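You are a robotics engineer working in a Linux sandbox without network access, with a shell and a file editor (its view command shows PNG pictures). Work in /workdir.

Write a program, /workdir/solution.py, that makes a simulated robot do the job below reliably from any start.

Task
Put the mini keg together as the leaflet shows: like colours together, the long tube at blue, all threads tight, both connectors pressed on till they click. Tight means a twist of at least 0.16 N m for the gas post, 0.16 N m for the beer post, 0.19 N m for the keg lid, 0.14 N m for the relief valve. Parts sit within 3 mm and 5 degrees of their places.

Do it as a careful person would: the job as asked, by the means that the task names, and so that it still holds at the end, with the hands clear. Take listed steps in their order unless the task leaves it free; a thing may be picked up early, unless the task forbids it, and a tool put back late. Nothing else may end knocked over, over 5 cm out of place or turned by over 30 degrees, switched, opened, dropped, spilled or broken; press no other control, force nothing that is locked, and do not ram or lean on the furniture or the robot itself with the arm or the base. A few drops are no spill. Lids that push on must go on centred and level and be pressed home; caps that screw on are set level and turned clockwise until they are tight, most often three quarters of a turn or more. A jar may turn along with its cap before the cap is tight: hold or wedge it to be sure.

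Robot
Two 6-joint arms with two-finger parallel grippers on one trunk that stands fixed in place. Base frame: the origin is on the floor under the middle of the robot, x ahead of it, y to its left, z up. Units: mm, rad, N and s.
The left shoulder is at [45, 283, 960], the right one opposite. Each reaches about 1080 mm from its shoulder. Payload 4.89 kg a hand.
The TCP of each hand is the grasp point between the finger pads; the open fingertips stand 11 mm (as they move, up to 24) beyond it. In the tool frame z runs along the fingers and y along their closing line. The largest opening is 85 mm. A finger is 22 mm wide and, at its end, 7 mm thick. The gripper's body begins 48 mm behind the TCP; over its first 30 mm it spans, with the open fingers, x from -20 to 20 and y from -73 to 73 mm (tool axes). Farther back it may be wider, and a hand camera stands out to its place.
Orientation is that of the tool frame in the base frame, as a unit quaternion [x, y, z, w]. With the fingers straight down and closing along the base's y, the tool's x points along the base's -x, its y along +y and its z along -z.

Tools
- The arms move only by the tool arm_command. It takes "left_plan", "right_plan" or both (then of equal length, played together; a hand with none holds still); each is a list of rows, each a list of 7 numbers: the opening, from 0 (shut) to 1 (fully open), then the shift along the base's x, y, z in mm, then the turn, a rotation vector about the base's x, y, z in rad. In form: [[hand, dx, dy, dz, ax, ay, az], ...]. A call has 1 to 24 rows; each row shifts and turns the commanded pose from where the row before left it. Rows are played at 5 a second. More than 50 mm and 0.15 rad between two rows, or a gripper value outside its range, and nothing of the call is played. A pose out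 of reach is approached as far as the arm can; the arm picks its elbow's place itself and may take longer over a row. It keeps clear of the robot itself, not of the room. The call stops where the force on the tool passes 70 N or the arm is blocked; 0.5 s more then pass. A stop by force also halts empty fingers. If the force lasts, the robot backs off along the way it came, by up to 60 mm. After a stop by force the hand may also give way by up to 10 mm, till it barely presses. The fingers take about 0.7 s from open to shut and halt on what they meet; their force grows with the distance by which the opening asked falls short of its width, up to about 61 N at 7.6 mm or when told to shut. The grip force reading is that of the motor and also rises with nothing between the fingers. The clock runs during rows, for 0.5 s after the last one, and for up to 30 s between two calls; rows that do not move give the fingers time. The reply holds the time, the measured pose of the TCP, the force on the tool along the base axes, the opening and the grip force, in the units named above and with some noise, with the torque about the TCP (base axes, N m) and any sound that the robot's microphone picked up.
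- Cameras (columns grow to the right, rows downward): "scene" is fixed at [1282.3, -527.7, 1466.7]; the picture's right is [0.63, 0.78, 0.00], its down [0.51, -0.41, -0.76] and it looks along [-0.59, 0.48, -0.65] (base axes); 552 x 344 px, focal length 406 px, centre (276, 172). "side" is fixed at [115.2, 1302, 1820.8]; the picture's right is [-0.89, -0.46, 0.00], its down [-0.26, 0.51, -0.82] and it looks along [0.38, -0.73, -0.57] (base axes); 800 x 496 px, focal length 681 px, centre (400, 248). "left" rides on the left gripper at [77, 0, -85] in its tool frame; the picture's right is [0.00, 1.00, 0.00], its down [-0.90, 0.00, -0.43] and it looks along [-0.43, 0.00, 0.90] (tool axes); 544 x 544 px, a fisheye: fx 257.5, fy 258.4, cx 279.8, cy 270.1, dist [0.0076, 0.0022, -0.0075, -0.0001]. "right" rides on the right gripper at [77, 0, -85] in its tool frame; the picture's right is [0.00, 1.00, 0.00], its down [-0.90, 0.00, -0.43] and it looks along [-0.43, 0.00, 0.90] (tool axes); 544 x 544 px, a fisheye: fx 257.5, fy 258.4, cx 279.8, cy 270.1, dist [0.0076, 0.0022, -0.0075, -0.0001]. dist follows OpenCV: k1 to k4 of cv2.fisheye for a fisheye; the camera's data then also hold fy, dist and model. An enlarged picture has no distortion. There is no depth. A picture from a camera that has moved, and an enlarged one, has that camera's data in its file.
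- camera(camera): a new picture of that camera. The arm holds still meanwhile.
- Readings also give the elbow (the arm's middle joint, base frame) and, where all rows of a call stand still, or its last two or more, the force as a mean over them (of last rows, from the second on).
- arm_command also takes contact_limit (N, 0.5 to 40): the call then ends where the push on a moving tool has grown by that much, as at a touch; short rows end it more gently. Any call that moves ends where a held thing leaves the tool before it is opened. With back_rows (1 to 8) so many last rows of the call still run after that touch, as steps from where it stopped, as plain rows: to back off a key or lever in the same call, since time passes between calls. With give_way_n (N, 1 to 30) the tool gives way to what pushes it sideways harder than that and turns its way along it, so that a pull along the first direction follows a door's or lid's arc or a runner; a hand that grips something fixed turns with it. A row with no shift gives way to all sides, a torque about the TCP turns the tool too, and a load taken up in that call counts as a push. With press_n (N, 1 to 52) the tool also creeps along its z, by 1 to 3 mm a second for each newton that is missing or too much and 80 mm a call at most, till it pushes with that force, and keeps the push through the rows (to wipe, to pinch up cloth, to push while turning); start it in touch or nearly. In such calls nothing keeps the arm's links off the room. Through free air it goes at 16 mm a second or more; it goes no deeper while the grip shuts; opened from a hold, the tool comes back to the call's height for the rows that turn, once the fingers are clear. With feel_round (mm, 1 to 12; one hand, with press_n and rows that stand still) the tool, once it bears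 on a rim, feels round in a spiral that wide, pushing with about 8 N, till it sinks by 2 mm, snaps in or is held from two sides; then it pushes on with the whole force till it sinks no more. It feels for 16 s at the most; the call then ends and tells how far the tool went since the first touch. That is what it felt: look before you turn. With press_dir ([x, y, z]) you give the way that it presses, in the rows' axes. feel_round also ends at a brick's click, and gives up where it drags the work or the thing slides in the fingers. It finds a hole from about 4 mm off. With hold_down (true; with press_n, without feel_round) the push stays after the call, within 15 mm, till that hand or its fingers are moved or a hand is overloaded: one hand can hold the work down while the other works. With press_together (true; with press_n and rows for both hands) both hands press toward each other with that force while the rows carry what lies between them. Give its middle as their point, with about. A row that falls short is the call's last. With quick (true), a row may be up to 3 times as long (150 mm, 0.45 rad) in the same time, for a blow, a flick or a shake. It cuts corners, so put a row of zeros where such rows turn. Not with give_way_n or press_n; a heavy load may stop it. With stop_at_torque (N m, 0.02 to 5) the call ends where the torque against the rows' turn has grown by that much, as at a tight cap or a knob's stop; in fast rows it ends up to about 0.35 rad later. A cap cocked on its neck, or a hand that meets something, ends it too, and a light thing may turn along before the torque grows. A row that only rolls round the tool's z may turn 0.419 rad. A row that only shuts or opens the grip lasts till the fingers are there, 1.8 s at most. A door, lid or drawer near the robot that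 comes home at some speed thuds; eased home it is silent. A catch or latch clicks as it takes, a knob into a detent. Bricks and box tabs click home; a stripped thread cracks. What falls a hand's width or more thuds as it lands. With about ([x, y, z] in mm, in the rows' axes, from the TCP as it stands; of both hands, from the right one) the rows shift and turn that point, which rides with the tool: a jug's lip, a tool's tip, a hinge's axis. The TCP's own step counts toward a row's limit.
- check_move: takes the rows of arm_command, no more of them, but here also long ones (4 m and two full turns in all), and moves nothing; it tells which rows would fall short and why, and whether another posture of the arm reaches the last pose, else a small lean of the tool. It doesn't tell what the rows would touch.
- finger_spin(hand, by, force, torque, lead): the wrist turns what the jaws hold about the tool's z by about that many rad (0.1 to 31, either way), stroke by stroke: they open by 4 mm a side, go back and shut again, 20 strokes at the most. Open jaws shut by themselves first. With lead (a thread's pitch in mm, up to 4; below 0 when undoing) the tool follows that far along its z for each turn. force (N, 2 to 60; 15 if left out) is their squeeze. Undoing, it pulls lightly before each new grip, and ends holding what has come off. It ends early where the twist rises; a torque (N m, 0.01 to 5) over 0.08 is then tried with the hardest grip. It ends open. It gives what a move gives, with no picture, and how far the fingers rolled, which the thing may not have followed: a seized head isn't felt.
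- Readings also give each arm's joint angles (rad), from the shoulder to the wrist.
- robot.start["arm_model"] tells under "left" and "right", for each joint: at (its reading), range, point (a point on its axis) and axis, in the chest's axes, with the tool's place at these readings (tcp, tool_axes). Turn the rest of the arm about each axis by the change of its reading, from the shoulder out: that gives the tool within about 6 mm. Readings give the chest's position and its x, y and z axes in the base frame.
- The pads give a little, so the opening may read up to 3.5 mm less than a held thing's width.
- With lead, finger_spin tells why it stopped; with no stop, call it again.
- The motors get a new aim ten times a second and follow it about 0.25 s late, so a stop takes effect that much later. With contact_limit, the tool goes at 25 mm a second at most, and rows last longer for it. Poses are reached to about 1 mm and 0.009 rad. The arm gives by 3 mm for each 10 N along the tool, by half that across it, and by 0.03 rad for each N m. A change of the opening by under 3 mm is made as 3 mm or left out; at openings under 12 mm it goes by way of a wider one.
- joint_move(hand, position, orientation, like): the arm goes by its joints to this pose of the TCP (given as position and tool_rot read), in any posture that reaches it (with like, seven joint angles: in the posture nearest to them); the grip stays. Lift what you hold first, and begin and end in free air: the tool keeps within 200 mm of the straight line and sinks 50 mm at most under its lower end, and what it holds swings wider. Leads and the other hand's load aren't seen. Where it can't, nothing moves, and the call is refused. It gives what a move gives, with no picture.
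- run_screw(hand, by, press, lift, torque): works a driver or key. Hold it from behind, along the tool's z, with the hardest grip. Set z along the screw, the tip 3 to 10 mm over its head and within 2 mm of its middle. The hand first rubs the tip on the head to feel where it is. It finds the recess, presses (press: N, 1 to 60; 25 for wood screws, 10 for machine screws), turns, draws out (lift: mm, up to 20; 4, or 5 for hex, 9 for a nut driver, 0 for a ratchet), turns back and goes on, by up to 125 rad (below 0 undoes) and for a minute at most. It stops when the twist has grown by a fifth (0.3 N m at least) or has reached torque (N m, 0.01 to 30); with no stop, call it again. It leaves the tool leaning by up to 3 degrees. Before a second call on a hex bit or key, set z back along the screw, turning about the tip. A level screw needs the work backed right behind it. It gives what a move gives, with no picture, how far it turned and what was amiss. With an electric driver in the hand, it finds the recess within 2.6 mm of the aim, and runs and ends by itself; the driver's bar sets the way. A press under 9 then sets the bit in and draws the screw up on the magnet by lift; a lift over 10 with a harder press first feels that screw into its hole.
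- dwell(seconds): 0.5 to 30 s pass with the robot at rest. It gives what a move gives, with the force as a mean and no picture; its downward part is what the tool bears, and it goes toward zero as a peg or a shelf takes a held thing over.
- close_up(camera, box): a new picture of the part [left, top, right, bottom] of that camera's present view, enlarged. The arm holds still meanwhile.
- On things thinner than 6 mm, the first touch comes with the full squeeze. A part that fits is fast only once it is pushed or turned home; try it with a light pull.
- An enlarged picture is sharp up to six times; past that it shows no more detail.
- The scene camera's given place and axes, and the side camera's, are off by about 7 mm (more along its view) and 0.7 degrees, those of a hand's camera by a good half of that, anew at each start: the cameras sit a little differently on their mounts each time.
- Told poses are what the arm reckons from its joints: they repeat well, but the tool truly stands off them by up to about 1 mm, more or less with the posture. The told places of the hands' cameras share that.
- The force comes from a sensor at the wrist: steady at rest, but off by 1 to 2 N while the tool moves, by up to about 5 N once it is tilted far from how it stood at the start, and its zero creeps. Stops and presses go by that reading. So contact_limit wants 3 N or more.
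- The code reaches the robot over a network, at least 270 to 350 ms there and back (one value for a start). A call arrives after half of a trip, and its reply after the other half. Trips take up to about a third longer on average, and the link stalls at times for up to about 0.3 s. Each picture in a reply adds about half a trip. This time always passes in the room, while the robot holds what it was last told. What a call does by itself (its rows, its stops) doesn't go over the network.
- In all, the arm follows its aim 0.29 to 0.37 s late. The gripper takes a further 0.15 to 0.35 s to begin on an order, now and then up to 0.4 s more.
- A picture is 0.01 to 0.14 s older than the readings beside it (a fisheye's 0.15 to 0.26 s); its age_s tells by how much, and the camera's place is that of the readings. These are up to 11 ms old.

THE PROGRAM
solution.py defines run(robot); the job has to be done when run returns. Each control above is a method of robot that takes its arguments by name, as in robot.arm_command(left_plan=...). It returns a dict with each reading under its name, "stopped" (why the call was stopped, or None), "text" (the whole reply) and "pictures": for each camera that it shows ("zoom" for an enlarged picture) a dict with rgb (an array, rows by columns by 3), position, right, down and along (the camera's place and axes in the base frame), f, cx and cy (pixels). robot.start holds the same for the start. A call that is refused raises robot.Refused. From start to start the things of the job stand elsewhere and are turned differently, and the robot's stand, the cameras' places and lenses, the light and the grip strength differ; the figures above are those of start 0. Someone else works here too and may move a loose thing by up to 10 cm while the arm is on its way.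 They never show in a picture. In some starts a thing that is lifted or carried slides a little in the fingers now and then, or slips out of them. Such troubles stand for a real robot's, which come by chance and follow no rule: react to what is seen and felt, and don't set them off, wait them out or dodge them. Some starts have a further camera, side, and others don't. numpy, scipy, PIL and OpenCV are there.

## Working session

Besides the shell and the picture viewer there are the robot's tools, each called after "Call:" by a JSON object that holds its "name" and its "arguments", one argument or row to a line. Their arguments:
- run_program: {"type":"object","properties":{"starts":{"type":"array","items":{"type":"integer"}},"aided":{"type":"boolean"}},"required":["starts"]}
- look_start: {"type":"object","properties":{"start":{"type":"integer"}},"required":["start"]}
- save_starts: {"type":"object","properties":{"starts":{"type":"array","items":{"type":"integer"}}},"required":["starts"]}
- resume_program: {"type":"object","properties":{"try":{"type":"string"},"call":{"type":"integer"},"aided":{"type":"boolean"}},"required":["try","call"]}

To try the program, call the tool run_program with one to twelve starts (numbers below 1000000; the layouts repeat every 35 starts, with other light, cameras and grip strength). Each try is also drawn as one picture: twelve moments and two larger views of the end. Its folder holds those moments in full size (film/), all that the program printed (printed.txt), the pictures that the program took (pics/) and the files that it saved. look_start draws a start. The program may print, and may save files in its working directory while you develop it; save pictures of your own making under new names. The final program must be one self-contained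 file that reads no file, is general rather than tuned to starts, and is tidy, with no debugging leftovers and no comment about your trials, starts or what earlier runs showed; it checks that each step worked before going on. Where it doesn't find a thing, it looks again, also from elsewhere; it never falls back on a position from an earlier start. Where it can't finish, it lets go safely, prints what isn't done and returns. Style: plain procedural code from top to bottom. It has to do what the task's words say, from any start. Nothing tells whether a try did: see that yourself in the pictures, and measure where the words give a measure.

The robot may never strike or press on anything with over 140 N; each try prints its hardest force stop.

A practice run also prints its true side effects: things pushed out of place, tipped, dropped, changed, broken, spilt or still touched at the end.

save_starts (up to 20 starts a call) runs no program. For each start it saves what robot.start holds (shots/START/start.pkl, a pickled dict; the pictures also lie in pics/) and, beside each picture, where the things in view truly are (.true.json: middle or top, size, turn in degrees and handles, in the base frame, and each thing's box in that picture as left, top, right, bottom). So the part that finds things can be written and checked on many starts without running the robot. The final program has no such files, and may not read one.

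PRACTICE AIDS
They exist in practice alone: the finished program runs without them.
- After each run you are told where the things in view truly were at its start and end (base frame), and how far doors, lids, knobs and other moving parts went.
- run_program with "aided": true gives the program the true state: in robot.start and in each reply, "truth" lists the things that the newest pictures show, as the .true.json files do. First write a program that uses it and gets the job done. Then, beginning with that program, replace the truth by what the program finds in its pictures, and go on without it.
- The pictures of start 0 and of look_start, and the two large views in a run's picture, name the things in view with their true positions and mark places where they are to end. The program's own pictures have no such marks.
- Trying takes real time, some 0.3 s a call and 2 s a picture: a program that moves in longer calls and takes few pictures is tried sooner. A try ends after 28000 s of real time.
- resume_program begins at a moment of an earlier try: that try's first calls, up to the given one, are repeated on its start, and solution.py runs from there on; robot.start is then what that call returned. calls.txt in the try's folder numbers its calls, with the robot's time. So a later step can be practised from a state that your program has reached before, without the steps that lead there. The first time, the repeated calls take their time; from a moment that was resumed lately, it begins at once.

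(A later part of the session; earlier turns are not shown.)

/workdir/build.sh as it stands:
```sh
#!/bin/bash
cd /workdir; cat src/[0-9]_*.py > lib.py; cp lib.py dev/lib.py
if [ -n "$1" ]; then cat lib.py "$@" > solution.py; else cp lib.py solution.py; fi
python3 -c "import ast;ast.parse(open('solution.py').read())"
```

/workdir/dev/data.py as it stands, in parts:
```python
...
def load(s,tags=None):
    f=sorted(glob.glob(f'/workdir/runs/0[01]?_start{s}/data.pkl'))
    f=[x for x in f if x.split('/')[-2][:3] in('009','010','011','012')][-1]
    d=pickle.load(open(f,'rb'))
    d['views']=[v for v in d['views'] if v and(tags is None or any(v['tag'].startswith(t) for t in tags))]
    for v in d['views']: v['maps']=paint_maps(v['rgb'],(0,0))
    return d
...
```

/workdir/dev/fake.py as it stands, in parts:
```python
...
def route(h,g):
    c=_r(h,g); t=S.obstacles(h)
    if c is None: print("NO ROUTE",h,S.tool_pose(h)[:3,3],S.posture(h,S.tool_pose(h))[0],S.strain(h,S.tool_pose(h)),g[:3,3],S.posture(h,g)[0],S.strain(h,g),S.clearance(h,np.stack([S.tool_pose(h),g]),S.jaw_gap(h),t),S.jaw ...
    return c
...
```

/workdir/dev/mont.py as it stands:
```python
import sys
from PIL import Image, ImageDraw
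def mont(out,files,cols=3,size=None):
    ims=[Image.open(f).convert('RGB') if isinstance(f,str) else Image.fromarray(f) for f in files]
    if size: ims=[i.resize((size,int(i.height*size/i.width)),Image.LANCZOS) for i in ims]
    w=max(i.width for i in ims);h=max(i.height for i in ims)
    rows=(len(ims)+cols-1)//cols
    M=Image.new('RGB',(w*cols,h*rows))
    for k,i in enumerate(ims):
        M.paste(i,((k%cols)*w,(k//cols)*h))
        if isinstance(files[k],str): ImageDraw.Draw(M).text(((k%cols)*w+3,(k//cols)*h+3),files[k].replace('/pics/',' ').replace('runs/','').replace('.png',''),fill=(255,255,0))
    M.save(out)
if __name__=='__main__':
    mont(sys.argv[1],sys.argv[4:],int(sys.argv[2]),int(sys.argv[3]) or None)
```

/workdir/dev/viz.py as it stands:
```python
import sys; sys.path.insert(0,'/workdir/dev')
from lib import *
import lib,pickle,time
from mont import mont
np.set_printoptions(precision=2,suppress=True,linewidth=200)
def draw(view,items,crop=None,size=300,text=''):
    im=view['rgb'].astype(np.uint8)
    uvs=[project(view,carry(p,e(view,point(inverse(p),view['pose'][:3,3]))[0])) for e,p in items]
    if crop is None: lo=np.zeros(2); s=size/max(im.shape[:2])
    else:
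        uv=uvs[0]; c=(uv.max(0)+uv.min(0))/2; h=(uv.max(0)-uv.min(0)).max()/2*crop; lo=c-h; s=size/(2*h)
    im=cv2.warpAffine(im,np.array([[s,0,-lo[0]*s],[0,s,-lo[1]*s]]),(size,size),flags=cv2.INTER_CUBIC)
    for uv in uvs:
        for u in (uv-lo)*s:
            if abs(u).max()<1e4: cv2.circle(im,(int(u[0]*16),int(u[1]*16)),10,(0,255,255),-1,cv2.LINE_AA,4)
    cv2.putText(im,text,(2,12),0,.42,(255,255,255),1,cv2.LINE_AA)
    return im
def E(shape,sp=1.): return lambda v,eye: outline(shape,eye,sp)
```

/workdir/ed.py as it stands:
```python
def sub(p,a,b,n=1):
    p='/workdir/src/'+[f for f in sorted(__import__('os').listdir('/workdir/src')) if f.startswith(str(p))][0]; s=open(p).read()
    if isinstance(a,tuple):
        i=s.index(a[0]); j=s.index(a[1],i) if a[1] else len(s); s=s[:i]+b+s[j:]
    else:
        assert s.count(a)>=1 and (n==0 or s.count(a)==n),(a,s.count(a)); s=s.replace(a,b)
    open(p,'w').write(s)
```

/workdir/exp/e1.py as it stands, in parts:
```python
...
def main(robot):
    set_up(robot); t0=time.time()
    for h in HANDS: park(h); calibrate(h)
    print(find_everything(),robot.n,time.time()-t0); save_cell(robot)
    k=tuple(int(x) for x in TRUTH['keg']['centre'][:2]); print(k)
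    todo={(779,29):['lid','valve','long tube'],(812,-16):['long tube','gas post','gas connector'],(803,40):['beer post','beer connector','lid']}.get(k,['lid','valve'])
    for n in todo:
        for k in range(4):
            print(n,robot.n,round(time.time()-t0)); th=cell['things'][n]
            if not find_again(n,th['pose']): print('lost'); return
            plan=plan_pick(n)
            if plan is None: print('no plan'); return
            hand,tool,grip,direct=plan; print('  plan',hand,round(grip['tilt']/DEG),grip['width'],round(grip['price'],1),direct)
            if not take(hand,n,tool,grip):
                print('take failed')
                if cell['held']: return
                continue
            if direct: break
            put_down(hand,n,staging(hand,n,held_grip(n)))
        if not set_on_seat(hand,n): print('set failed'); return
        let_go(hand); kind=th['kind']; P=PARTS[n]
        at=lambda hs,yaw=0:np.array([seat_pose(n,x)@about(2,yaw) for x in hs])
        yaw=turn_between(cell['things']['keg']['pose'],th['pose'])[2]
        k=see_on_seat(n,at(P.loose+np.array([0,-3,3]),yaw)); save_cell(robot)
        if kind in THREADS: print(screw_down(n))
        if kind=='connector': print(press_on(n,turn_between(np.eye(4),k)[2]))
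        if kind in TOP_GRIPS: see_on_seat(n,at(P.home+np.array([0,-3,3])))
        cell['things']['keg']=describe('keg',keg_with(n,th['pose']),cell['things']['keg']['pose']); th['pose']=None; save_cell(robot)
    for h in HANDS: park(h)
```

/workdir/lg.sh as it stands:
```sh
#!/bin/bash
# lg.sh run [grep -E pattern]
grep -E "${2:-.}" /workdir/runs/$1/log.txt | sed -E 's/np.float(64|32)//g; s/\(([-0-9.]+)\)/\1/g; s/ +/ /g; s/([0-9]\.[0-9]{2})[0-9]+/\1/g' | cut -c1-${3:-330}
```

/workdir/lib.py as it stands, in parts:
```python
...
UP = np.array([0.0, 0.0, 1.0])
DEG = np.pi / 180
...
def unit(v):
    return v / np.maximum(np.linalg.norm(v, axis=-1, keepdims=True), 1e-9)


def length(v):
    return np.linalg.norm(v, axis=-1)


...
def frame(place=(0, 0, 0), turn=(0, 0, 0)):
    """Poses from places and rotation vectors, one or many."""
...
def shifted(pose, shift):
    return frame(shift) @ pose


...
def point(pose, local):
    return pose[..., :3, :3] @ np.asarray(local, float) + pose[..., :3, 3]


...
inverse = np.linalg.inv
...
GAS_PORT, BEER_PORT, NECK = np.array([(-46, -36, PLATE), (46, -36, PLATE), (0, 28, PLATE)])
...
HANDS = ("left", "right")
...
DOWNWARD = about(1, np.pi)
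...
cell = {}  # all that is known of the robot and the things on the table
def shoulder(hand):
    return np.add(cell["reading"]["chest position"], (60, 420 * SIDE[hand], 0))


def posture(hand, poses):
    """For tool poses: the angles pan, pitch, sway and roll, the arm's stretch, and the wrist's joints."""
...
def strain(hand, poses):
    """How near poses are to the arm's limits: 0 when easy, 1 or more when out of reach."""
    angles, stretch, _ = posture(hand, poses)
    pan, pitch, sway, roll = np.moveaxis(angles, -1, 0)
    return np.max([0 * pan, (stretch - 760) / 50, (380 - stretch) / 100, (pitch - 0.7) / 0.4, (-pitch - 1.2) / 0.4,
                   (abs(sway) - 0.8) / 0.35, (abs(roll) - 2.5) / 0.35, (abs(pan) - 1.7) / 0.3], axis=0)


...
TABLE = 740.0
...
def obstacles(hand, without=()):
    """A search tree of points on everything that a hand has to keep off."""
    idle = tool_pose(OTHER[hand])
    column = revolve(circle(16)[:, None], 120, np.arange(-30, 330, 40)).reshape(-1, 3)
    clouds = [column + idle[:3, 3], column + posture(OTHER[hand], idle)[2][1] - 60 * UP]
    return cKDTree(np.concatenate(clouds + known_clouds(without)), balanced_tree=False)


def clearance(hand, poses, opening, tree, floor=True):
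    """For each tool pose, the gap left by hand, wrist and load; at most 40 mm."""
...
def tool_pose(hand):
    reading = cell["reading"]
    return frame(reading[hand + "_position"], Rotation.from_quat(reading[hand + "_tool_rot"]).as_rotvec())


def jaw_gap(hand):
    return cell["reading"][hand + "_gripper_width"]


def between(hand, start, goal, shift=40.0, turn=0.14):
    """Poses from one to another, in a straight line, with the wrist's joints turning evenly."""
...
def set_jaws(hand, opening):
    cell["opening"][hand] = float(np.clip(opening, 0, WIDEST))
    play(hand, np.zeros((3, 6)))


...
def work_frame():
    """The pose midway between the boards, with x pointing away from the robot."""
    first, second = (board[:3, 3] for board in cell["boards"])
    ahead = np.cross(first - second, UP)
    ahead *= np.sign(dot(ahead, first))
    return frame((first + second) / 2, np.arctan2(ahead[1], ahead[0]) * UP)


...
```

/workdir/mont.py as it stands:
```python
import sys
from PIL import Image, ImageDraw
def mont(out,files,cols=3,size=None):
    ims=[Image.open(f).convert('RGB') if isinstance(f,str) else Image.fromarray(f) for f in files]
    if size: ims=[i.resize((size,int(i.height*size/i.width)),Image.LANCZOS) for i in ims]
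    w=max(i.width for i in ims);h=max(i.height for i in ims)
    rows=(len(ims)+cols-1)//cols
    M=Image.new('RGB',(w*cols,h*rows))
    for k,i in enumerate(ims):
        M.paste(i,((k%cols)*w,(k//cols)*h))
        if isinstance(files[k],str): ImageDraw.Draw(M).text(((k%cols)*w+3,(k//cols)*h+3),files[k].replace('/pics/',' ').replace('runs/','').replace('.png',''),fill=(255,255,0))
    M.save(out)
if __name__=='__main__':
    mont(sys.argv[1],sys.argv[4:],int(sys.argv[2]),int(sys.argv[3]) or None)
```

```bash
cd /workdir && cat > /tmp/e.py <<'E'
import sys; sys.path.insert(0,'/workdir')
from ed import sub
sub(3,("def route(","def park"),'''def route(hand, goal):
    """Corner poses of a free way to a goal, or None. A narrow way is taken only where there is no roomy one."""
    start, tree = tool_pose(hand), obstacles(hand)
    opening = max(jaw_gap(hand), cell["opening"][hand])
    margins = clearance(hand, np.stack([start, goal]), opening, tree) - 2
    heights = np.arange(min(start[2, 3], goal[2, 3]) + 40, TABLE + 480, 50)
    for room, (height, pull) in itertools.product((22, 9), [(0, 0)] + list(itertools.product(heights, (0, 60, 150)))):
        corners = [goal]
        if height:
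            corners = [shifted(end, max(height - end[2, 3], 0) * UP + pull * unit((shoulder(hand) - end[:3, 3]) * (1, 1, 0)))
                       for end in (start, goal) if pull or height > end[2, 3]] + corners
        poses = np.concatenate([between(hand, a, b, 15, 0.12) for a, b in zip([start] + corners, corners)])
        if strain(hand, poses).max() > max(1.05, strain(hand, start) + 0.01):
            continue
        gone = np.cumsum(np.append(0, length(np.diff(point(poses, (80, 0, 0)), axis=0))))
        needed = np.minimum(np.minimum(margins[0] + room * gone / 150, margins[1] + room * (gone[-1] - gone) / 150), room)
        if np.all(clearance(hand, poses, opening, tree) >= needed):
            return corners
    return None


''')
sub(3,"route(hand, home, obstacles(hand))","route(hand, home)")
sub(3,"route(hand, goal, obstacles(hand))","route(hand, goal)")
sub(6,"""    cell["opening"][hand] = opening
    if not travel""","""    set_jaws(hand, opening)
    if not travel""")
E
python3 /tmp/e.py; sed -i 's/def route(h,g,t):/def route(h,g):/; s/c=_r(h,g,t)/c=_r(h,g); t=S.obstacles(h)/' dev/fake.py; ./build.sh exp/common.py exp/e1.py; python3 dev/fake.py 012_start0/cell0079.pkl 779 29 2>&1 | grep -v -E "in hand|keg |gripped" | cut -c1-150 | tail -18
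```

```text
  lowered lid False 4.0 [-0.03  0.04  4.  ] 0.0
  on seat lid 0.35 [0. 0. 0.] 0.35 [0. 0. 7.] 0.2 -50.0
  twist lid 0.3
True
  on seat lid 0.35 [0. 0. 0.] 0.35 [0. 0. 2.] 0.2 0.0
valve 41 2
  plan right -120 25.2 0.7 False
valve 54 8
  plan right 55 25.2 0.6 True
  setting 1.2 55.000000000000036
  lowered valve False 23.0 [-0.06  0.09 23.  ] 0.0
  on seat valve 0.35 [0. 0. 0.] 0.35 [ 0.  0. 26.] 0.2 -70.0
  twist valve 0.3
True
  on seat valve 0.35 [0. 0. 0.] 0.35 [ 0.  0. 22.] 0.2 0.0
long tube 96 10
no plan
sim time 168.29999999999987
```

```bash
cd /workdir && sed -i "s/\['lid','valve','long tube'\]/['long tube','lid','valve']/" exp/e1.py && ./build.sh exp/common.py exp/e1.py
```

```text
(no output)
```

Call:
{"name": "run_program", "arguments": {
  "starts": [0,6,8],
  "aided": true
}}

```text
start 0: the program ran to its end; ended at 326 s after 153 calls; force stops 0; side effects: wj keg lid is still touched; picture: runs/021_start0/film.png
truly, at the start (base frame, mm): mini keg middle [779.0, 29.0, 817.0], turned 40.0 degrees; short dip tube middle [917.0, 303.0, 770.0], turned 114.0 degrees; poppet middle [632.0, 366.0, 745.0], turned -21.0 degrees; long dip tube middle [867.0, -308.0, 819.0], turned -91.0 degrees; poppet middle [821.0, -223.0, 754.0], turned 96.0 degrees; gas post middle [945.0, 352.0, 753.0], turned -22.0 degrees; gas connector middle [667.0, 299.0, 759.0], turned -128.0 degrees; beer post middle [650.0, -161.0, 753.0], turned 114.0 degrees; beer connector middle [666.0, -358.0, 756.0], turned -118.0 degrees; keg lid middle [779.0, 240.0, 764.0], turned -52.0 degrees; relief valve middle [957.0, -271.0, 753.0], turned -53.0 degrees; gas fitting board middle [793.0, 295.0, 753.0], turned -86.0 degrees; beer fitting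 board middle [778.0, -266.0, 762.0], turned -91.0 degrees
truly, at the end (base frame, mm): mini keg middle [779.0, 29.0, 817.0], turned 40.0 degrees; short dip tube middle [917.0, 303.0, 770.0], turned 114.0 degrees; poppet middle [632.0, 366.0, 745.0], turned -21.0 degrees; long dip tube middle [837.0, 31.0, 826.0], turned -67.0 degrees; poppet middle [821.0, -223.0, 754.0], turned 96.0 degrees; gas post middle [945.0, 352.0, 753.0], turned -22.0 degrees; gas connector middle [667.0, 299.0, 759.0], turned -128.0 degrees; beer post middle [650.0, -161.0, 753.0], turned 114.0 degrees; beer connector middle [666.0, -358.0, 756.0], turned -118.0 degrees; keg lid middle [762.0, 50.0, 934.0], turned -62.0 degrees; relief valve middle [957.0, -271.0, 753.0], turned -53.0 degrees; gas fitting board middle [793.0, 295.0, 753.0], turned -86.0 degrees; kitchen scale tare button middle [365.0, -664.0, 839.0], slid to -0.0 (shut 0.0, open 2.0); mini keg leaflet middle [1109.0, 36.0, 873.0], turned -85.0 degrees; beer fitting board middle [778.0, -266.0, 762.0], turned -91.0 degrees; kitchen scale middle [420.0, -750.0, 829.0], turned 180.0 degrees
truly, parts that move: kitchen scale tare button slides from 0 (shut) to 2 (open) mm: -0 at the start, -0 to -0 on the way, -0 at the end; pizza box left side turns from 90 (shut) to 0 (open) degrees: 0 at the start, 0 to 0 on the way, 0 at the end

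start 6: the program ran to its end; ended at 572 s after 236 calls; force stops 1, the hardest at 93 N; side effects: wj gas connector is still touched; picture: runs/021_start6/film.png
truly, at the start (base frame, mm): mini keg middle [812.0, -16.0, 817.0], turned -1.0 degrees; short dip tube middle [825.0, 248.0, 761.0], turned 17.0 degrees; poppet middle [638.0, 377.0, 755.0], turned -22.0 degrees; long dip tube middle [869.0, -322.0, 819.0], turned -82.0 degrees; poppet middle [706.0, -177.0, 755.0], turned -30.0 degrees; gas post middle [761.0, 332.0, 763.0], turned -13.0 degrees; gas connector middle [699.0, 332.0, 760.0], turned -89.0 degrees; beer post middle [829.0, -344.0, 763.0], turned 45.0 degrees; beer connector middle [727.0, -350.0, 760.0], turned -164.0 degrees; keg lid middle [840.0, 305.0, 764.0], turned 110.0 degrees; relief valve middle [672.0, -271.0, 762.0], turned 173.0 degrees; gas fitting board middle [816.0, 369.0, 753.0], turned -74.0 degrees; beer fitting board middle [774.0, -295.0, 762.0], turned -82.0 degrees
truly, at the end (base frame, mm): mini keg middle [811.0, -17.0, 817.0], turned -1.0 degrees; short dip tube middle [825.0, 248.0, 761.0], turned 17.0 degrees; poppet middle [638.0, 377.0, 755.0], turned -22.0 degrees; long dip tube middle [857.0, -54.0, 826.0], turned 131.0 degrees; poppet middle [706.0, -177.0, 755.0], turned -30.0 degrees; gas post middle [765.0, -52.0, 904.0], turned 150.0 degrees; gas connector middle [774.0, -60.0, 969.0], turned -135.0 degrees; beer post middle [826.0, -340.0, 762.0], turned 125.0 degrees; beer connector middle [727.0, -350.0, 760.0], turned -164.0 degrees; keg lid middle [840.0, 305.0, 764.0], turned 110.0 degrees; relief valve middle [672.0, -271.0, 762.0], turned 173.0 degrees; beer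 fitting board middle [774.0, -295.0, 762.0], turned -82.0 degrees; mini keg leaflet middle [1075.0, -102.0, 873.0], turned -83.0 degrees; kitchen scale tare button middle [365.0, -664.0, 839.0], slid to -0.0 (shut 0.0, open 2.0); kitchen scale middle [420.0, -750.0, 829.0], turned 180.0 degrees; sponge middle [659.0, -690.0, 836.0], turned 0.0 degrees
truly, parts that move: kitchen scale tare button slides from 0 (shut) to 2 (open) mm: -0 at the start, -0 to -0 on the way, -0 at the end

start 8: the program ran to its end; ended at 643 s after 245 calls; force stops 0; side effects: none; picture: runs/021_start8/film.png
truly, at the start (base frame, mm): mini keg middle [803.0, 40.0, 817.0], turned 59.0 degrees; short dip tube middle [893.0, 247.0, 770.0], turned -130.0 degrees; poppet middle [734.0, 325.0, 754.0], turned 77.0 degrees; long dip tube middle [909.0, -375.0, 819.0], turned -96.0 degrees; poppet middle [789.0, -244.0, 754.0], turned 84.0 degrees; gas post middle [917.0, 297.0, 762.0], turned -133.0 degrees; gas connector middle [676.0, 370.0, 756.0], turned -162.0 degrees; beer post middle [954.0, -252.0, 756.0], turned 50.0 degrees; beer connector middle [729.0, -252.0, 759.0], turned 56.0 degrees; keg lid middle [830.0, 266.0, 764.0], turned -26.0 degrees; relief valve middle [732.0, -345.0, 762.0], turned -83.0 degrees; gas fitting board middle [821.0, 322.0, 753.0], turned -93.0 degrees
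truly, at the end (base frame, mm): mini keg middle [804.0, 42.0, 817.0], turned 59.0 degrees; short dip tube middle [893.0, 247.0, 770.0], turned -130.0 degrees; poppet middle [734.0, 325.0, 754.0], turned 77.0 degrees; long dip tube middle [909.0, -375.0, 819.0], turned -96.0 degrees; poppet middle [789.0, -244.0, 754.0], turned 84.0 degrees; gas post middle [917.0, 297.0, 762.0], turned -133.0 degrees; gas connector middle [676.0, 370.0, 756.0], turned -162.0 degrees; beer post middle [859.0, 63.0, 904.0], turned -147.0 degrees; beer connector middle [869.0, 70.0, 937.0], turned -62.0 degrees; keg lid middle [780.0, 56.0, 896.0], turned -19.0 degrees; relief valve middle [732.0, -345.0, 762.0], turned -83.0 degrees; kitchen scale tare button middle [415.0, -714.0, 839.0], slid to -0.0 (shut 0.0, open 2.0)
truly, parts that move: kitchen scale tare button slides from 0 (shut) to 2 (open) mm: -0 at the start, -0 to -0 on the way, -0 at the end; pizza box left side turns from 90 (shut) to 0 (open) degrees: 0 at the start, 0 to 0 on the way, 0 at the end
```

```bash
cd /workdir; for s in 0 6 8; do echo "== $s"; ./lg.sh 021_start$s '' 140 | sed -n '/^True [0-9]/,$p' | grep -v -E "inspect|still there|gripped"; done; grep -n -B2 -A2 -E "force" runs/021_start6/calls.log | cut -c1-330 | head -8
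```

```text
== 0
True 79 217.56
(779, 29)
long tube 79 218
 plan right 62 7.7 0.6 True
 in hand long tube 0.51 0.51 [-0.7 0.23 0.47] [-0.03 -0.01 -0.05]
 setting 1.4 62.05
 in hand long tube 0.48 0.48 [-0.11 -0. 0.49] [0.02 0.05 0.05]
 keg 0.24 [-0.13 1.29 -0.02]
 lowered long tube False -95.5 [ 0.27 0.81 -96.64] 0.2
 on seat long tube 0.33 [ 0.21 -0.19 -0.58] 0.28 [ -0.93 -0.2 -123.97] 0.6 -20.1
 TRUE long tube [ 45.07 -36.52 87. ] 0 -107.0 [-124. 17.] keg [779.0, 29.0, 817.0] 40.0 call 112
lid 112 326
 plan left 0 57.8 0.7 True
 in hand lid 0.33 0.33 [0.19 0.04 0.44] [-0.11 0.29 0. ]
 setting 0.6 -0.33
 in hand lid 0.32 0.32 [ 0.09 -0.11 0.04] [ 0.07 0.17 -0. ]
 keg 0.3 [ 0.6 -0.33 0.03]
 lowered lid True 4.0 [ 0.27 0.39 13.62] 0.1
 lowered lid True 4.0 [ 1.67 0.69 13.72] 0.1
 lowered lid True 4.0 [ 0.87 1.19 13.52] 0.1
 lowered lid True 4.0 [-0.93 1.79 13.72] 0.1
 lowered lid True 4.0 [-1.33 -0.71 13.82] 0.1
 lowered lid True 4.0 [-0.28 -1.05 14.02] 0.2
 lowered lid True 4.0 [ 0.97 -1.01 13.72] 0.1
set failed
== 6
True 86 224.81
(812, -16)
long tube 86 225
 plan right 55 7.7 0.6 True
 in hand long tube 0.42 0.42 [-0.37 0.11 0.39] [-0.08 -0.08 -0.11]
 setting 1.7 54.91
 in hand long tube 0.43 0.43 [ 0.55 -0.26 0.44] [0.01 0.21 0.01]
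 keg 0.3 [ 0.84 -0.46 -0.01]
 lowered long tube False -92.5 [ -0.5 0.55 -91.77] 0.5
 on seat long tube 0.33 [-0.31 0.63 0.42] 0.27 [ 0.05 -3.13 -124.17] 1.2 -119.7
 TRUE long tube [ 45.64 -36.21 87. ] 0 132.0 [-124. 17.] keg [812.0, -16.0, 817.0] -1.0 call 119
gas post 119 345
 plan left 70 17 0.6 True
 in hand gas post 0.5 0.5 [1.35 0.2 0.59] [-0.18 0.7 -0.48]
 setting 1.4 69.29
 in hand gas post 0.46 0.46 [-0.5 0.25 -0.34] [-0.1 -0.42 -0.25]
 keg 0.37 [ 0.31 -0.42 -0.07]
 lowered gas post True 3.5 [-0.36 -0.28 15.08] 0.2
 lowered gas post True 3.5 [ 1.27 0.32 15.04] 0.3
 lowered gas post True 3.5 [-0.06 1.08 7.75] 0.3
 on seat gas post 0.33 [-0.45 0.85 0.11] 0.37 [ 0.26 -0.05 6.79] 0.1 -50.2
 TRUE gas post [-46.38 -35.81 168. ] 0 132.0 [ 6. 49.] keg [812.0, -17.0, 817.0] -1.0 call 158
 keg 0.32 [ 0.06 -0.28 0.02]
 TRUE gas post [-46.38 -35.81 164. ] 0 163.0 [ 2. 45.] keg [812.0, -17.0, 817.0] -1.0 call 165
 twist gas post 0.14
False
 on seat gas post 0.36 [-0.04 -0.05 0.13] 0.39 [0.2 0.04 2.14] 0.3 -0.0
 TRUE gas post [-46.38 -35.81 164. ] 0 151.0 [ 2. 45.] keg [812.0, -17.0, 817.0] -1.0 call 187
gas connector 187 658
 plan left 62 31 0.6 True
 in hand gas connector 0.27 0.27 [ 1.01 -0.22 0.48] [-0.12 1.48 1.25]
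 setting 1.4 60.71
 in hand gas connector 0.27 0.27 [ 0.35 -0.14 0.25] [-0.67 0.48 0.32]
 keg 0.32 [ 1.28 0.12 -0.12]
 lowered gas connector True 27.0 [-0.45 -0.59 38.36] 0.1
 lowered gas connector True 27.0 [ 0.73 -0.13 41.66] 0.1
 lowered gas connector True 27.0 [-0.04 0.39 38.46] 0.1
 lowered gas connector True 27.0 [-0.72 0.49 38.3 ] 0.2
 lowered gas connector True 27.0 [-1.25 -0.09 38.56] 0.1
 lowered gas connector True 27.0 [-0.92 -0.58 40.86] 0.4
 lowered gas connector True 27.0 [-0.06 -0.61 42.03] 0.4
set failed
== 8
True 80 219.70
(803, 40)
beer post 80 220
 plan right 80 17 0.6 True
 in hand beer post 0.49 0.49 [0.5 0.03 0.58] [0.03 0.55 0.14]
 setting 2.1 79.52
 in hand beer post 0.44 0.44 [-0.19 0.2 -0.09] [-0.02 0.11 -0.12]
 keg 0.32 [-0.96 -0.19 -0.05]
 lowered beer post True 3.5 [ 0.03 0.03 14.08] 0.2
 lowered beer post True 3.5 [1.43 0.67 6.49] 0.2
 on seat beer post 0.34 [ 1.42 0.71 -0.85] 0.41 [-0.02 0.03 6.37] 0.1 -0.7
 TRUE beer post [ 46.33 -36.33 168. ] 0 -210.0 [ 6. 49.] keg [804.0, 40.0, 817.0] 59.0 call 115
 keg 0.36 [0.43 0.41 0.11]
 TRUE beer post [ 45.81 -35.47 164. ] 0 -206.0 [ 2. 45.] keg [805.0, 41.0, 817.0] 59.0 call 123
 twist beer post 0.28
True
 on seat beer post 0.32 [ 0.41 1.23 -0.17] 0.38 [0.07 0.37 2.21] 0.2 0.0
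 TRUE beer post [ 45.81 -35.47 164. ] 0 -207.0 [ 2. 45.] keg [805.0, 41.0, 817.0] 59.0 call 134
beer connector 134 529
 plan right 45 31 0.6 True
 in hand beer connector 0.41 0.41 [1.06 0.37 1.26] [-1.21 1.1 0.04]
 setting 1.1 43.88
 in hand beer connector 0.4 0.4 [ 0.33 -0.14 -0.16] [-0.03 0.14 0.23]
 keg 0.26 [-0.93 -0.37 -0.07]
 lowered beer connector True 27.0 [ 0.28 0.14 36.74] 0.1
 on seat beer connector 0.38 [ 0.49 0.02 -0.74] 0.33 [-0.06 -0.28 36.51] 0.7 -120.8
 TRUE beer connector [ 54.73 -40.61 198. ] 1 -121.0 [36. 79.] keg [805.0, 41.0, 817.0] 59.0 call 164
False
 on seat beer connector 0.37 [0.18 1.26 0.25] 0.1 [ 0.09 0.3 19.12] 2.0 -11.1
 TRUE beer connector [ 54.73 -40.61 198. ] 1 -121.0 [36. 79.] keg [805.0, 41.0, 817.0] 59.0 call 169
lid 169 630
 plan left 0 57.8 0.7 True
 in hand lid 0.32 0.32 [-0.07 -0.13 -0.14] [ 0.55 -0.31 0. ]
 setting 0.7 0.75
 in hand lid 0.31 0.31 [ 0.26 -0.02 -0.19] [0.1 0.75 0. ]
 keg 0.23 [ 0.06 -0.94 -0.02]
 lowered lid True 4.0 [ 0.37 0.16 14.64] 0.3
 lowered lid True 4.0 [ 1.57 0.06 14.24] 0.3
 lowered lid True 4.0 [ 1.47 1.76 14.64] 0.3
 lowered lid True 4.0 [-0.83 1.16 14.64] 0.3
 lowered lid True 4.0 [-1.48 0.77 7.24] 0.4
 on seat lid 0.36 [-0.66 0.48 0.79] 0.26 [0.18 0.15 6.54] 0.4 -81.4
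 TRUE lid [ 0.12 27.78 162. ] 0 -108.0 [ 7. 37.] keg [804.0, 42.0, 817.0] 60.0 call 215
 keg 0.26 [-0.09 -0.24 0.09]
 TRUE lid [ -0.36 27.78 156. ] 0 -67.0 [ 1. 31.] keg [804.0, 42.0, 817.0] 59.0 call 222
 twist lid 0.04
False
 on seat lid 0.35 [-0.96 -0.46 -0.07] 0.28 [0.51 0.16 1.07] 0.5 -0.0
 TRUE lid [ -0.36 27.78 156. ] 0 -78.0 [ 1. 31.] keg [804.0, 42.0, 817.0] 59.0 call 244
58-58 120.4 arm_c r x8 o85.0 [-32.4 14.5 -1.5] [-0.17 0.22 -0.71] -> p[720.9 -640.8 836.0] f[18.07 -3.68 25.16] t[-0.52 -0.25 0.63] w82.8 j2.01
59-59 122.6 arm_c r x6 o85.0 [ -0.2 -9.4 -13.6] [ 0.13 -0.23 0.35] -> p[713.0 -649.4 829.4] f[-15.15 5.09 46.46] t[-1.3 -0.94 -0.73] w80.8 j1.54
60:60 124.2 arm_c r x6 o85.0 [-18.8 -1.1 -17.9] [ 0. -0.41 0.12] -> p[711.2 -648.3 832.1] f[-3.2 4.9 9.3] t[0.27 0.05 0.2] w81.5 j1.36 stops so far: 1 the hardest at 93 N | stopped in row 4 (right hand): the force on the tool passed its limit at 93 N (the readings are from after the stop); the commanded pose is now the measured 
61-61 127.6 arm_c r x12 o85.0 [ 43.5 445.5 12.6] [-0.36 0.25 1.02] -> p[755.1 -203.1 839.5] f[0.26 0.97 -0.32] t[-0.08 0.05 0.0] w85.1 j1.35 stops so far: 1 the hardest at 93 N
62-62 129.8 arm_c r x6 o85.0 [-16.3 -36.5 -6.8] [ 0.26 -0. -0.35] -> p[739.6 -239.6 833.4] f[1.7 0.27 -2.43] t[0.18 0.33 0.12] w85.1 j1.40 stops so far: 1 the hardest at 93 N
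--
140-140 313.6 arm_c l x2 o8.0 [-0. -0.8 -4.4] [0. 0. 0.] -> p[756.8 -34.7 966.5] f[-0.5 -0.2 -0.7] t[-0.07 -0.03 0.18] w16.4 j2.68 stops so far: 1 the hardest at 93 N
141-141 319.4 arm_c {contact_limit: 4} l x24 o8.0 [ 0. 0. -28.8] [0. 0. 0.] -> p[756.7 -35.0 937.6] f[-0.5 0.3 -0.7] t[-0.1 -0.04 0.16] w16.4 j2.68 stops so far: 1 the hardest at 93 N
```

```bash
cd /workdir; grep -A16 finge runs/021_start6/calls.log | grep -v camer | cut -c1-210 | sed -n '1,5p;14,16p'; grep -A15 finge runs/021_start8/calls.log | grep -v camer| cut -c1-210 | sed -n '1,6p;17,21p;30,32p'; sed -n 164,168p runs/021_start8/calls.log | cut -c1-200; ls shots | tr '\n' ' '; ls shots/*/pics/*side.png | wc -l; cat mont.py | tail -5
```

```text
164 433.2 finge {hand: right by: 25 lead: 1.5} -> p[765.1 -51.6 910.1] f[0.04 -0.05 -0.36] t[0.01 -0.02 0.0] w40.3 j2.60 stops so far: 1 the hardest at 93 N | fingers rolled: 18.5 | strokes: 7
166 435.3 arm_c r x3 o40.3 [0. 0. 0.] [0. 0. 0.] -> p[765.1 -51.6 910.0] f[-0.12 -0.13 -0.37] t[0.03 -0.02 0.0] w40.3 j2.60 stops so far: 1 the hardest at 93 N
167 437.5 arm_c r x3 o15.4 [0. 0. 0.] [0. 0. 0.] -> p[765.0 -51.6 910.1] f[-0.23 -0.08 -0.3] t[0.04 0.01 0.0] w25.2 j2.60 stops so far: 1 the hardest at 93 N
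168 440.1 arm_c {press_n: 10 hold_down: True} r x8 o15.4 [0. 0. 0.] [0. 0. 0.] -> p[765.1 -51.6 910.1] f[-4.61 -0.61 9.22] t[0.04 0.09 -0.01] w25.2 j2.60 stops so far: 1 the hardest at 93 N
169 441.5 arm_c r x2 o15.4 [0. 0. 0.] [ 0. 0. -0.02] -> p[765.1 -51.6 910.0] f[-5.3 -0.5 10.7] t[-0.03 0.09 0.02] w25.2 j2.61 stops so far: 1 the hardest at 93 N
178 454.2 arm_c r x2 o15.4 [0. 0. 0.] [ 0. 0. -0.02] -> p[765.2 -51.6 910.0] f[-1.9 -1.0 10.8] t[-0.03 0.14 0.12] w25.2 j2.76 stops so far: 1 the hardest at 93 N
179 455.6 arm_c r x2 o15.4 [0. 0. 0.] [ 0. 0. -0.02] -> p[765.2 -51.6 910.0] f[-2.4 -1.3 10.6] t[0.01 0.09 0.13] w25.2 j2.78 stops so far: 1 the hardest at 93 N
180 457.0 arm_c r x2 o15.4 [0. 0. 0.] [ 0. 0. -0.02] -> p[765.2 -51.6 910.0] f[-2.5 -0.8 10.7] t[-0.06 0.07 0.14] w25.2 j2.80 stops so far: 1 the hardest at 93 N
122 351.8 finge {hand: left by: 25 lead: 1.5} -> p[859.2 62.6 912.3] f[0.09 0.87 -0.43] t[-0.11 0.01 0.01] w39.2 j0.13 fingers rolled: 18.954 | strokes: 10 | stopped: it turns too hard or the strokes slip at ab
124 353.8 arm_c l x3 o39.2 [0. 0. 0.] [0. 0. 0.] -> p[859.2 62.6 912.3] f[0.12 0.84 -0.54] t[-0.16 0.03 0.0] w39.2 j0.13
125 355.7 arm_c l x3 o15.4 [0. 0. 0.] [0. 0. 0.] -> p[859.2 62.6 912.3] f[0.05 0.82 -0.37] t[-0.14 0.02 0.01] w27.4 j0.13
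126 358.2 arm_c {press_n: 10 hold_down: True} l x8 o15.4 [0. 0. 0.] [0. 0. 0.] -> p[859.2 62.6 912.3] f[-0.59 1.11 9.3] t[-0.14 0.08 0.04] w27.4 j0.13
127 359.6 arm_c l x2 o15.4 [0. 0. 0.] [ 0. 0. -0.02] -> p[859.1 62.6 912.3] f[-0.7 0.5 10.1] t[-0.09 0.06 0.28] w27.4 j0.12
128 361.9 arm_c l x3 o39.4 [0. 0. 0.] [0. 0. 0.] -> p[859.1 62.7 912.3] f[-0.16 0.41 -0.03] t[-0.06 -0.04 0.0] w40.0 j0.12
226 610.7 arm_c l x2 o45.8 [0. 0. 0.] [ 0. 0. -0.02] -> p[780.5 56.2 907.7] f[-1.7 0.4 9.2] t[0.05 0.07 0.06] w58.0 j-2.69
227 612.0 arm_c l x2 o45.8 [0. 0. 0.] [ 0. 0. -0.02] -> p[780.5 56.2 907.7] f[-2.0 0.8 8.7] t[-0.04 -0.07 0.04] w58.0 j-2.71
228 613.4 arm_c l x2 o45.8 [0. 0. 0.] [ 0. 0. -0.02] -> p[780.5 56.2 907.7] f[-0.9 0.0 9.0] t[0.11 0.17 0.04] w58.0 j-2.72
229 614.7 arm_c l x2 o45.8 [0. 0. 0.] [ 0. 0. -0.02] -> p[780.5 56.2 907.7] f[-0.8 0.3 8.9] t[0.05 0.17 0.03] w58.0 j-2.74
230 616.1 arm_c l x2 o45.8 [0. 0. 0.] [ 0. 0. -0.02] -> p[780.5 56.2 907.7] f[-1.1 -0.2 9.1] t[0.16 0.16 -0.03] w58.0 j-2.76
164 camer {camera: scene}
165 442.1 arm_c l x11 o39.0 [-33. -57.3 35.3] [ 0.79 -0.69 -0.33] -> p[820.5 90.9 1017.6] f[1.51 0.57 0.03] t[-0.01 0.32 -0.08] w40.0 j0.87
166 close {camera: left box: [208 163 349 304]}
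167 446.6 arm_c l x15 o39.0 [ 35. 55. -32.8] [-0.85 1.12 0.9 ] -> p[856.0 144.9 984.5] f[-1.28 -0.33 -0.52] t[-0.07 -0.03 0.19] w40.0 j1.77
168 close {camera: left box: [208 165 350 307]}
0 1 10 11 12 13 14 15 16 17 18 19 2 20 21 22 23 24 25 26 27 28 29 3 30 31 32 33 34 4 5 6 7 8 9 35
        M.paste(i,((k%cols)*w,(k//cols)*h))
        if isinstance(files[k],str): ImageDraw.Draw(M).text(((k%cols)*w+3,(k//cols)*h+3),files[k].replace('/pics/',' ').replace('runs/','').replace('.png',''),fill=(255,255,0))
    M.save(out)
if __name__=='__main__':
    mont(sys.argv[1],sys.argv[4:],int(sys.argv[2]),int(sys.argv[3]) or None)
```

```bash
cd /workdir && grep finge runs/021_start8/calls.log | cut -c90-330; cat summ2.py | head -20; python3 - <<'E'
import json
t=json.load(open('/workdir/shots/6/pics/000_side.true.json')); print(str(t)[:700])
E
rm -f pics/m.png; python3 mont.py pics/m.png 3 530 shots/{6,0,23,14,20,31}/pics/000_side.png
```

```text
[-0.11 0.01 0.01] w39.2 j0.13 fingers rolled: 18.954 | strokes: 10 | stopped: it turns too hard or the strokes slip at about 0.54 N m
t[-0.03 0.03 0.02] w71.6 j-2.68 fingers rolled: 18.151 | strokes: 7
import json,glob,pickle,sys,collections
A=collections.defaultdict(list)
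for s in range(35):
    d={}
    for f in sorted(glob.glob(f'shots/{s}/pics/*.true.json')):
        for t in json.load(open(f))['things']:
            d[(t['name'],tuple(t['centre']))]=t
    for k in sorted(d):
        A[k[0]].append((s,d[k]))
import numpy as np
for n,l in A.items():
    c=np.array([t['centre'] for s,t in l])
    print(n,len(l),'sizes',set(tuple(t.get('size',[])) for s,t in l),'min',c.min(0),'max',c.max(0))
    print('   (tilt,z):',sorted(collections.Counter((t.get('tilt'),int(t['centre'][2])) for s,t in l).items()))
for s in range(35):
    d=pickle.load(open(f'shots/{s}/start.pkl','rb'))
    print(s,d['chest position'],d['left_position'],d['right_position'],list(d['pictures']),d['pictures']['scene']['position'],d['pictures']['scene']['f'],d['pictures']['left']['f'],d['pictures']['left']['rgb'].shape)
{'time_s': 0.0, 'things': [{'name': 'mini keg', 'centre': [812.0, -16.0, 817.0], 'size': [174.0, 174.0, 154.0], 'yaw': -1.0, 'tilt': 0, 'foot_top_z': [740.0, 894.0], 'box': [257, 204, 352, 310]}, {'name': 'short dip tube', 'centre': [825.0, 248.0, 761.0], 'size': [14.0, 12.0, 43.0], 'yaw': 17.0, 'tilt': 0, 'foot_top_z': [740.0, 783.0], 'box': [335, 378, 344, 393]}, {'name': 'poppet', 'centre': [638.0, 377.0, 755.0], 'size': [9.0, 9.0, 30.0], 'yaw': -22.0, 'tilt': 0, 'foot_top_z': [740.0, 770.0], 'box': [463, 414, 470, 423]}, {'name': 'long dip tube', 'centre': [869.0, -322.0, 819.0], 'size': [14.0, 12.0, 141.0], 'yaw': -82.0, 'tilt': 0, 'foot_top_z': [749.0, 890.0], 'box': [238, 134, 254, 17
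```

View /workdir/pics/m.png

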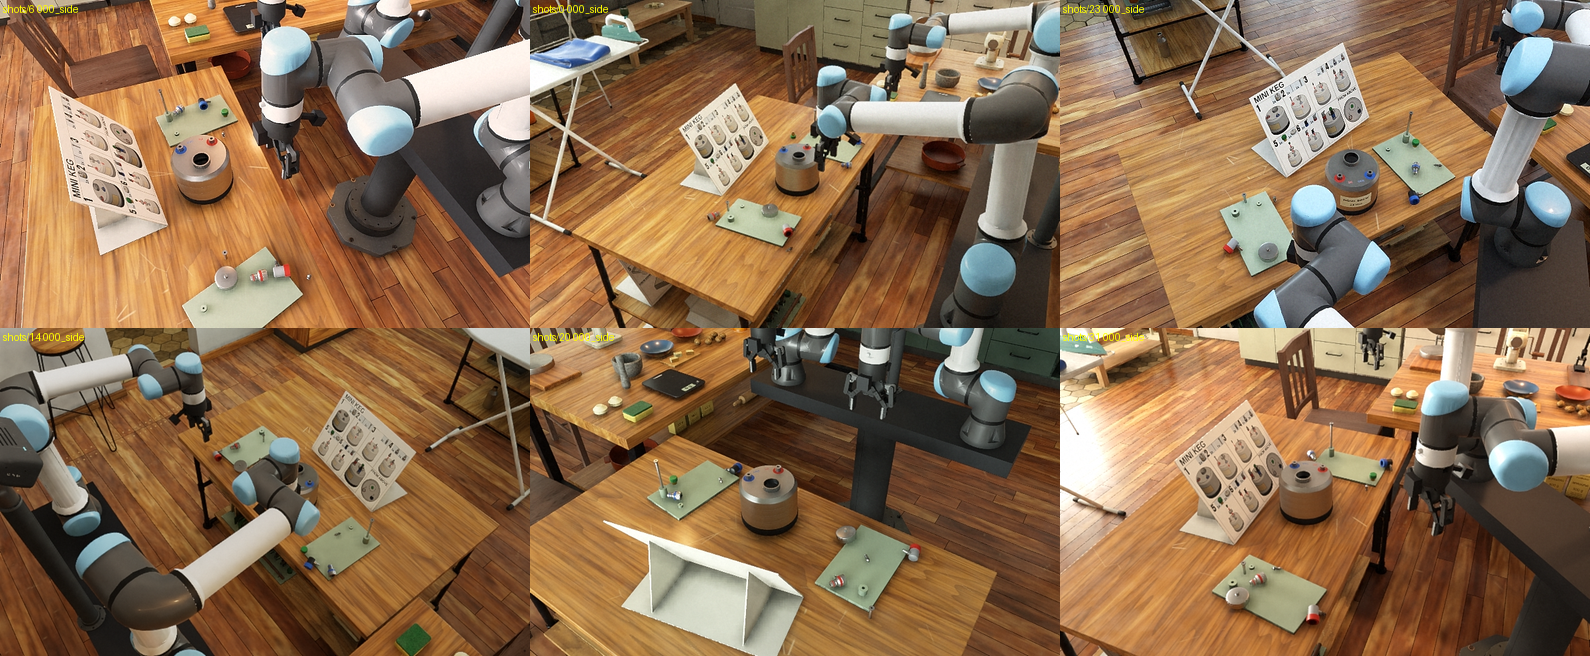

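```bash
cd /workdir; cat > dev/t3.py <<'E'
from viz import *
import json,glob
for s in range(35):
    d={}
    for f in sorted(glob.glob(f'/workdir/shots/{s}/pics/*.true.json')):
        for t in json.load(open(f))['things']: d[t['name']]=t
    st=pickle.load(open(f'/workdir/shots/{s}/start.pkl','rb')); cell['reading']=st
    cell['boards']=[frame(d[n]['centre']) for n in('gas fitting board','beer fitting board')]; W=work_frame()
    K=frame([*d['mini keg']['centre'][:2],740],d['mini keg']['yaw']*DEG*UP)
    r=[[int(min(posture(h,K@frame(p+z*UP)@DOWNWARD)[1] for h in HANDS)) for z in zs] for p,zs in((GAS_PORT,(76,116)),(BEER_PORT,(76,116)),(NECK,(90,)))]
    o=''.join(f" {n[:6]}{point(inverse(W),d[n]['centre'])[:2].astype(int)}" for n in('sponge','kitchen scale') if n in d)
    a=st['arm_model']; 
    print(s,W[:2,3].astype(int),int(np.arctan2(W[1,0],W[0,0])/DEG),'keg',point(inverse(W),K[:3,3])[:2].astype(int),r,o)
E
cd dev; python3 t3.py
```

```text
0 [785  14] -1 keg [-6 14] [[736, 750], [795, 808], [726]] 
1 [795  24] 4 keg [-20 -17] [[757, 771], [775, 788], [733]] 
2 [778  23] 1 keg [14 26] [[765, 778], [692, 706], [768]] 
3 [781  20] 1 keg [-37  -2] [[770, 783], [682, 697], [719]] Traceback (most recent call last):
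  File "/workdir/dev/t3.py", line 8, in <module>
    cell['boards']=[frame(d[n]['centre']) for n in('gas fitting board','beer fitting board')]; W=work_frame()
                          ~^^^
KeyError: 'gas fitting board'
```

```bash
cd /workdir/dev && sed -i "s/^    cell\['boards'\]=.*/    W=frame([*d['mini keg']['centre'][:2],749],-45*DEG*UP*(s in(23,31)))\n    if 'gas fitting board' in d and 'beer fitting board' in d: cell['boards']=[frame(d[n]['centre']) for n in('gas fitting board','beer fitting board')]; W=work_frame()/" t3.py && python3 t3.py | tail -31 | sed 's/, / /g'; python3 - <<'E'
import pickle
a=pickle.load(open('/workdir/shots/0/start.pkl','rb'))['arm_model']['right']; print(str(a)[:900])
E
```

```text
4 [761  35] 0 keg [0 0] [[712 726] [682 697] [758]] 
5 [776  25] 0 keg [27 59] [[731 745] [696 711] [774]]  sponge[-105 -717]
6 [795  37] -3 keg [ 20 -51] [[724 739] [803 816] [787]] 
7 [851  27] 0 keg [ -6 -23] [[852 864] [764 777] [802]] 
8 [803  40] 0 keg [0 0] [[777 791] [800 813] [739]] 
9 [783  -4] -1 keg [15 -9] [[795 808] [775 788] [747]] 
10 [774  49] 0 keg [ 25 -47] [[804 817] [767 781] [755]]  sponge[-104 -740]
11 [852 -36] 0 keg [0 0] [[859 871] [795 808] [787]] 
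12 [790   4] 0 keg [53 47] [[744 758] [774 787] [820]] 
13 [776  22] 2 keg [-41  44] [[703 718] [635 651] [713]] 
14 [791  10] 0 keg [0 0] [[715 729] [757 771] [775]] 
15 [813  70] 0 keg [0 0] [[747 760] [814 826] [745]] 
16 [753 -61] 0 keg [0 0] [[744 758] [746 760] [688]] 
17 [802  23] 0 keg [0 0] [[715 730] [767 780] [782]] 
18 [798  50] -1 keg [-45 -71] [[720 734] [770 784] [713]] 
19 [835 -28] 1 keg [-21 -37] [[724 738] [731 745] [792]] 
20 [790  21] 1 keg [-23 -23] [[698 713] [739 753] [757]] 
21 [777  32] 0 keg [  1 -23] [[800 813] [712 726] [745]] 
22 [ 846 -114] 0 keg [0 0] [[721 735] [759 772] [799]] 
23 [ 583 -500] -45 keg [0 0] [[495 516] [424 448] [496]]  sponge[-105 -697]
24 [775 -19] 0 keg [ 8 58] [[748 761] [791 804] [724]]  sponge[-126 -718]
25 [778  -8] 0 keg [ 14 -12] [[726 740] [713 727] [790]] 
26 [804  78] 0 keg [0 0] [[727 741] [702 716] [777]] 
27 [780 -76] 2 keg [-7 20] [[764 778] [761 775] [706]] 
28 [789  32] -1 keg [ -5 -19] [[719 733] [713 727] [788]] 
29 [752  60] 0 keg [0 0] [[765 778] [697 712] [698]] 
30 [808  72] 0 keg [0 0] [[722 736] [805 818] [749]] 
31 [ 644 -515] -45 keg [0 0] [[480 501] [556 574] [551]]  sponge[-159 -680]
32 [843  -5] 0 keg [0 0] [[837 849] [812 825] [789]] 
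33 [808   7] -1 keg [-80 -84] [[684 699] [627 643] [706]]  sponge[-127 -750]
34 [777 -69] 0 keg [ 10 -40] [[713 728] [776 789] [707]] 
{'at': [-0.00297, -0.01588, 0.0, 1.82317, 1.80607, 1.5701, -0.00279], 'range': [[-2.96706, 2.96706], [-1.65806, 1.95477], [0.0, 0.0], [0.03491, 2.86234], [-1.15192, 4.76475], [-2.96706, 2.96706], [-3.05433, 3.05433]], 'point': [[60.0, -420.0, 0.0], [60.4, -282.0, 0.0], [60.4, -282.0, 0.0], [53.3, -413.0, 424.9], [434.4, -414.1, 333.1], [434.7, -287.1, 333.1], [534.6, -287.3, 232.9]], 'axis': [[0.0, 0.0, 1.0], [0.0029, 1.0, 0.0], [0.0, 0.0, 0.0], [0.0029, 1.0, 0.0], [-0.0029, -1.0, 0.0], [-1.0, 0.0029, 0.0014], [-0.0014, 0.0006, -1.0]], 'slides': [False, False, False, False, False, False, False], 'tcp': [534.4, -287.2, 90.9], 'tool_axes': [[-1.0, 0.0001, 0.0014], [0.0001, 1.0, 0.0006], [-0.0014, 0.0006, -1.0]]}
```

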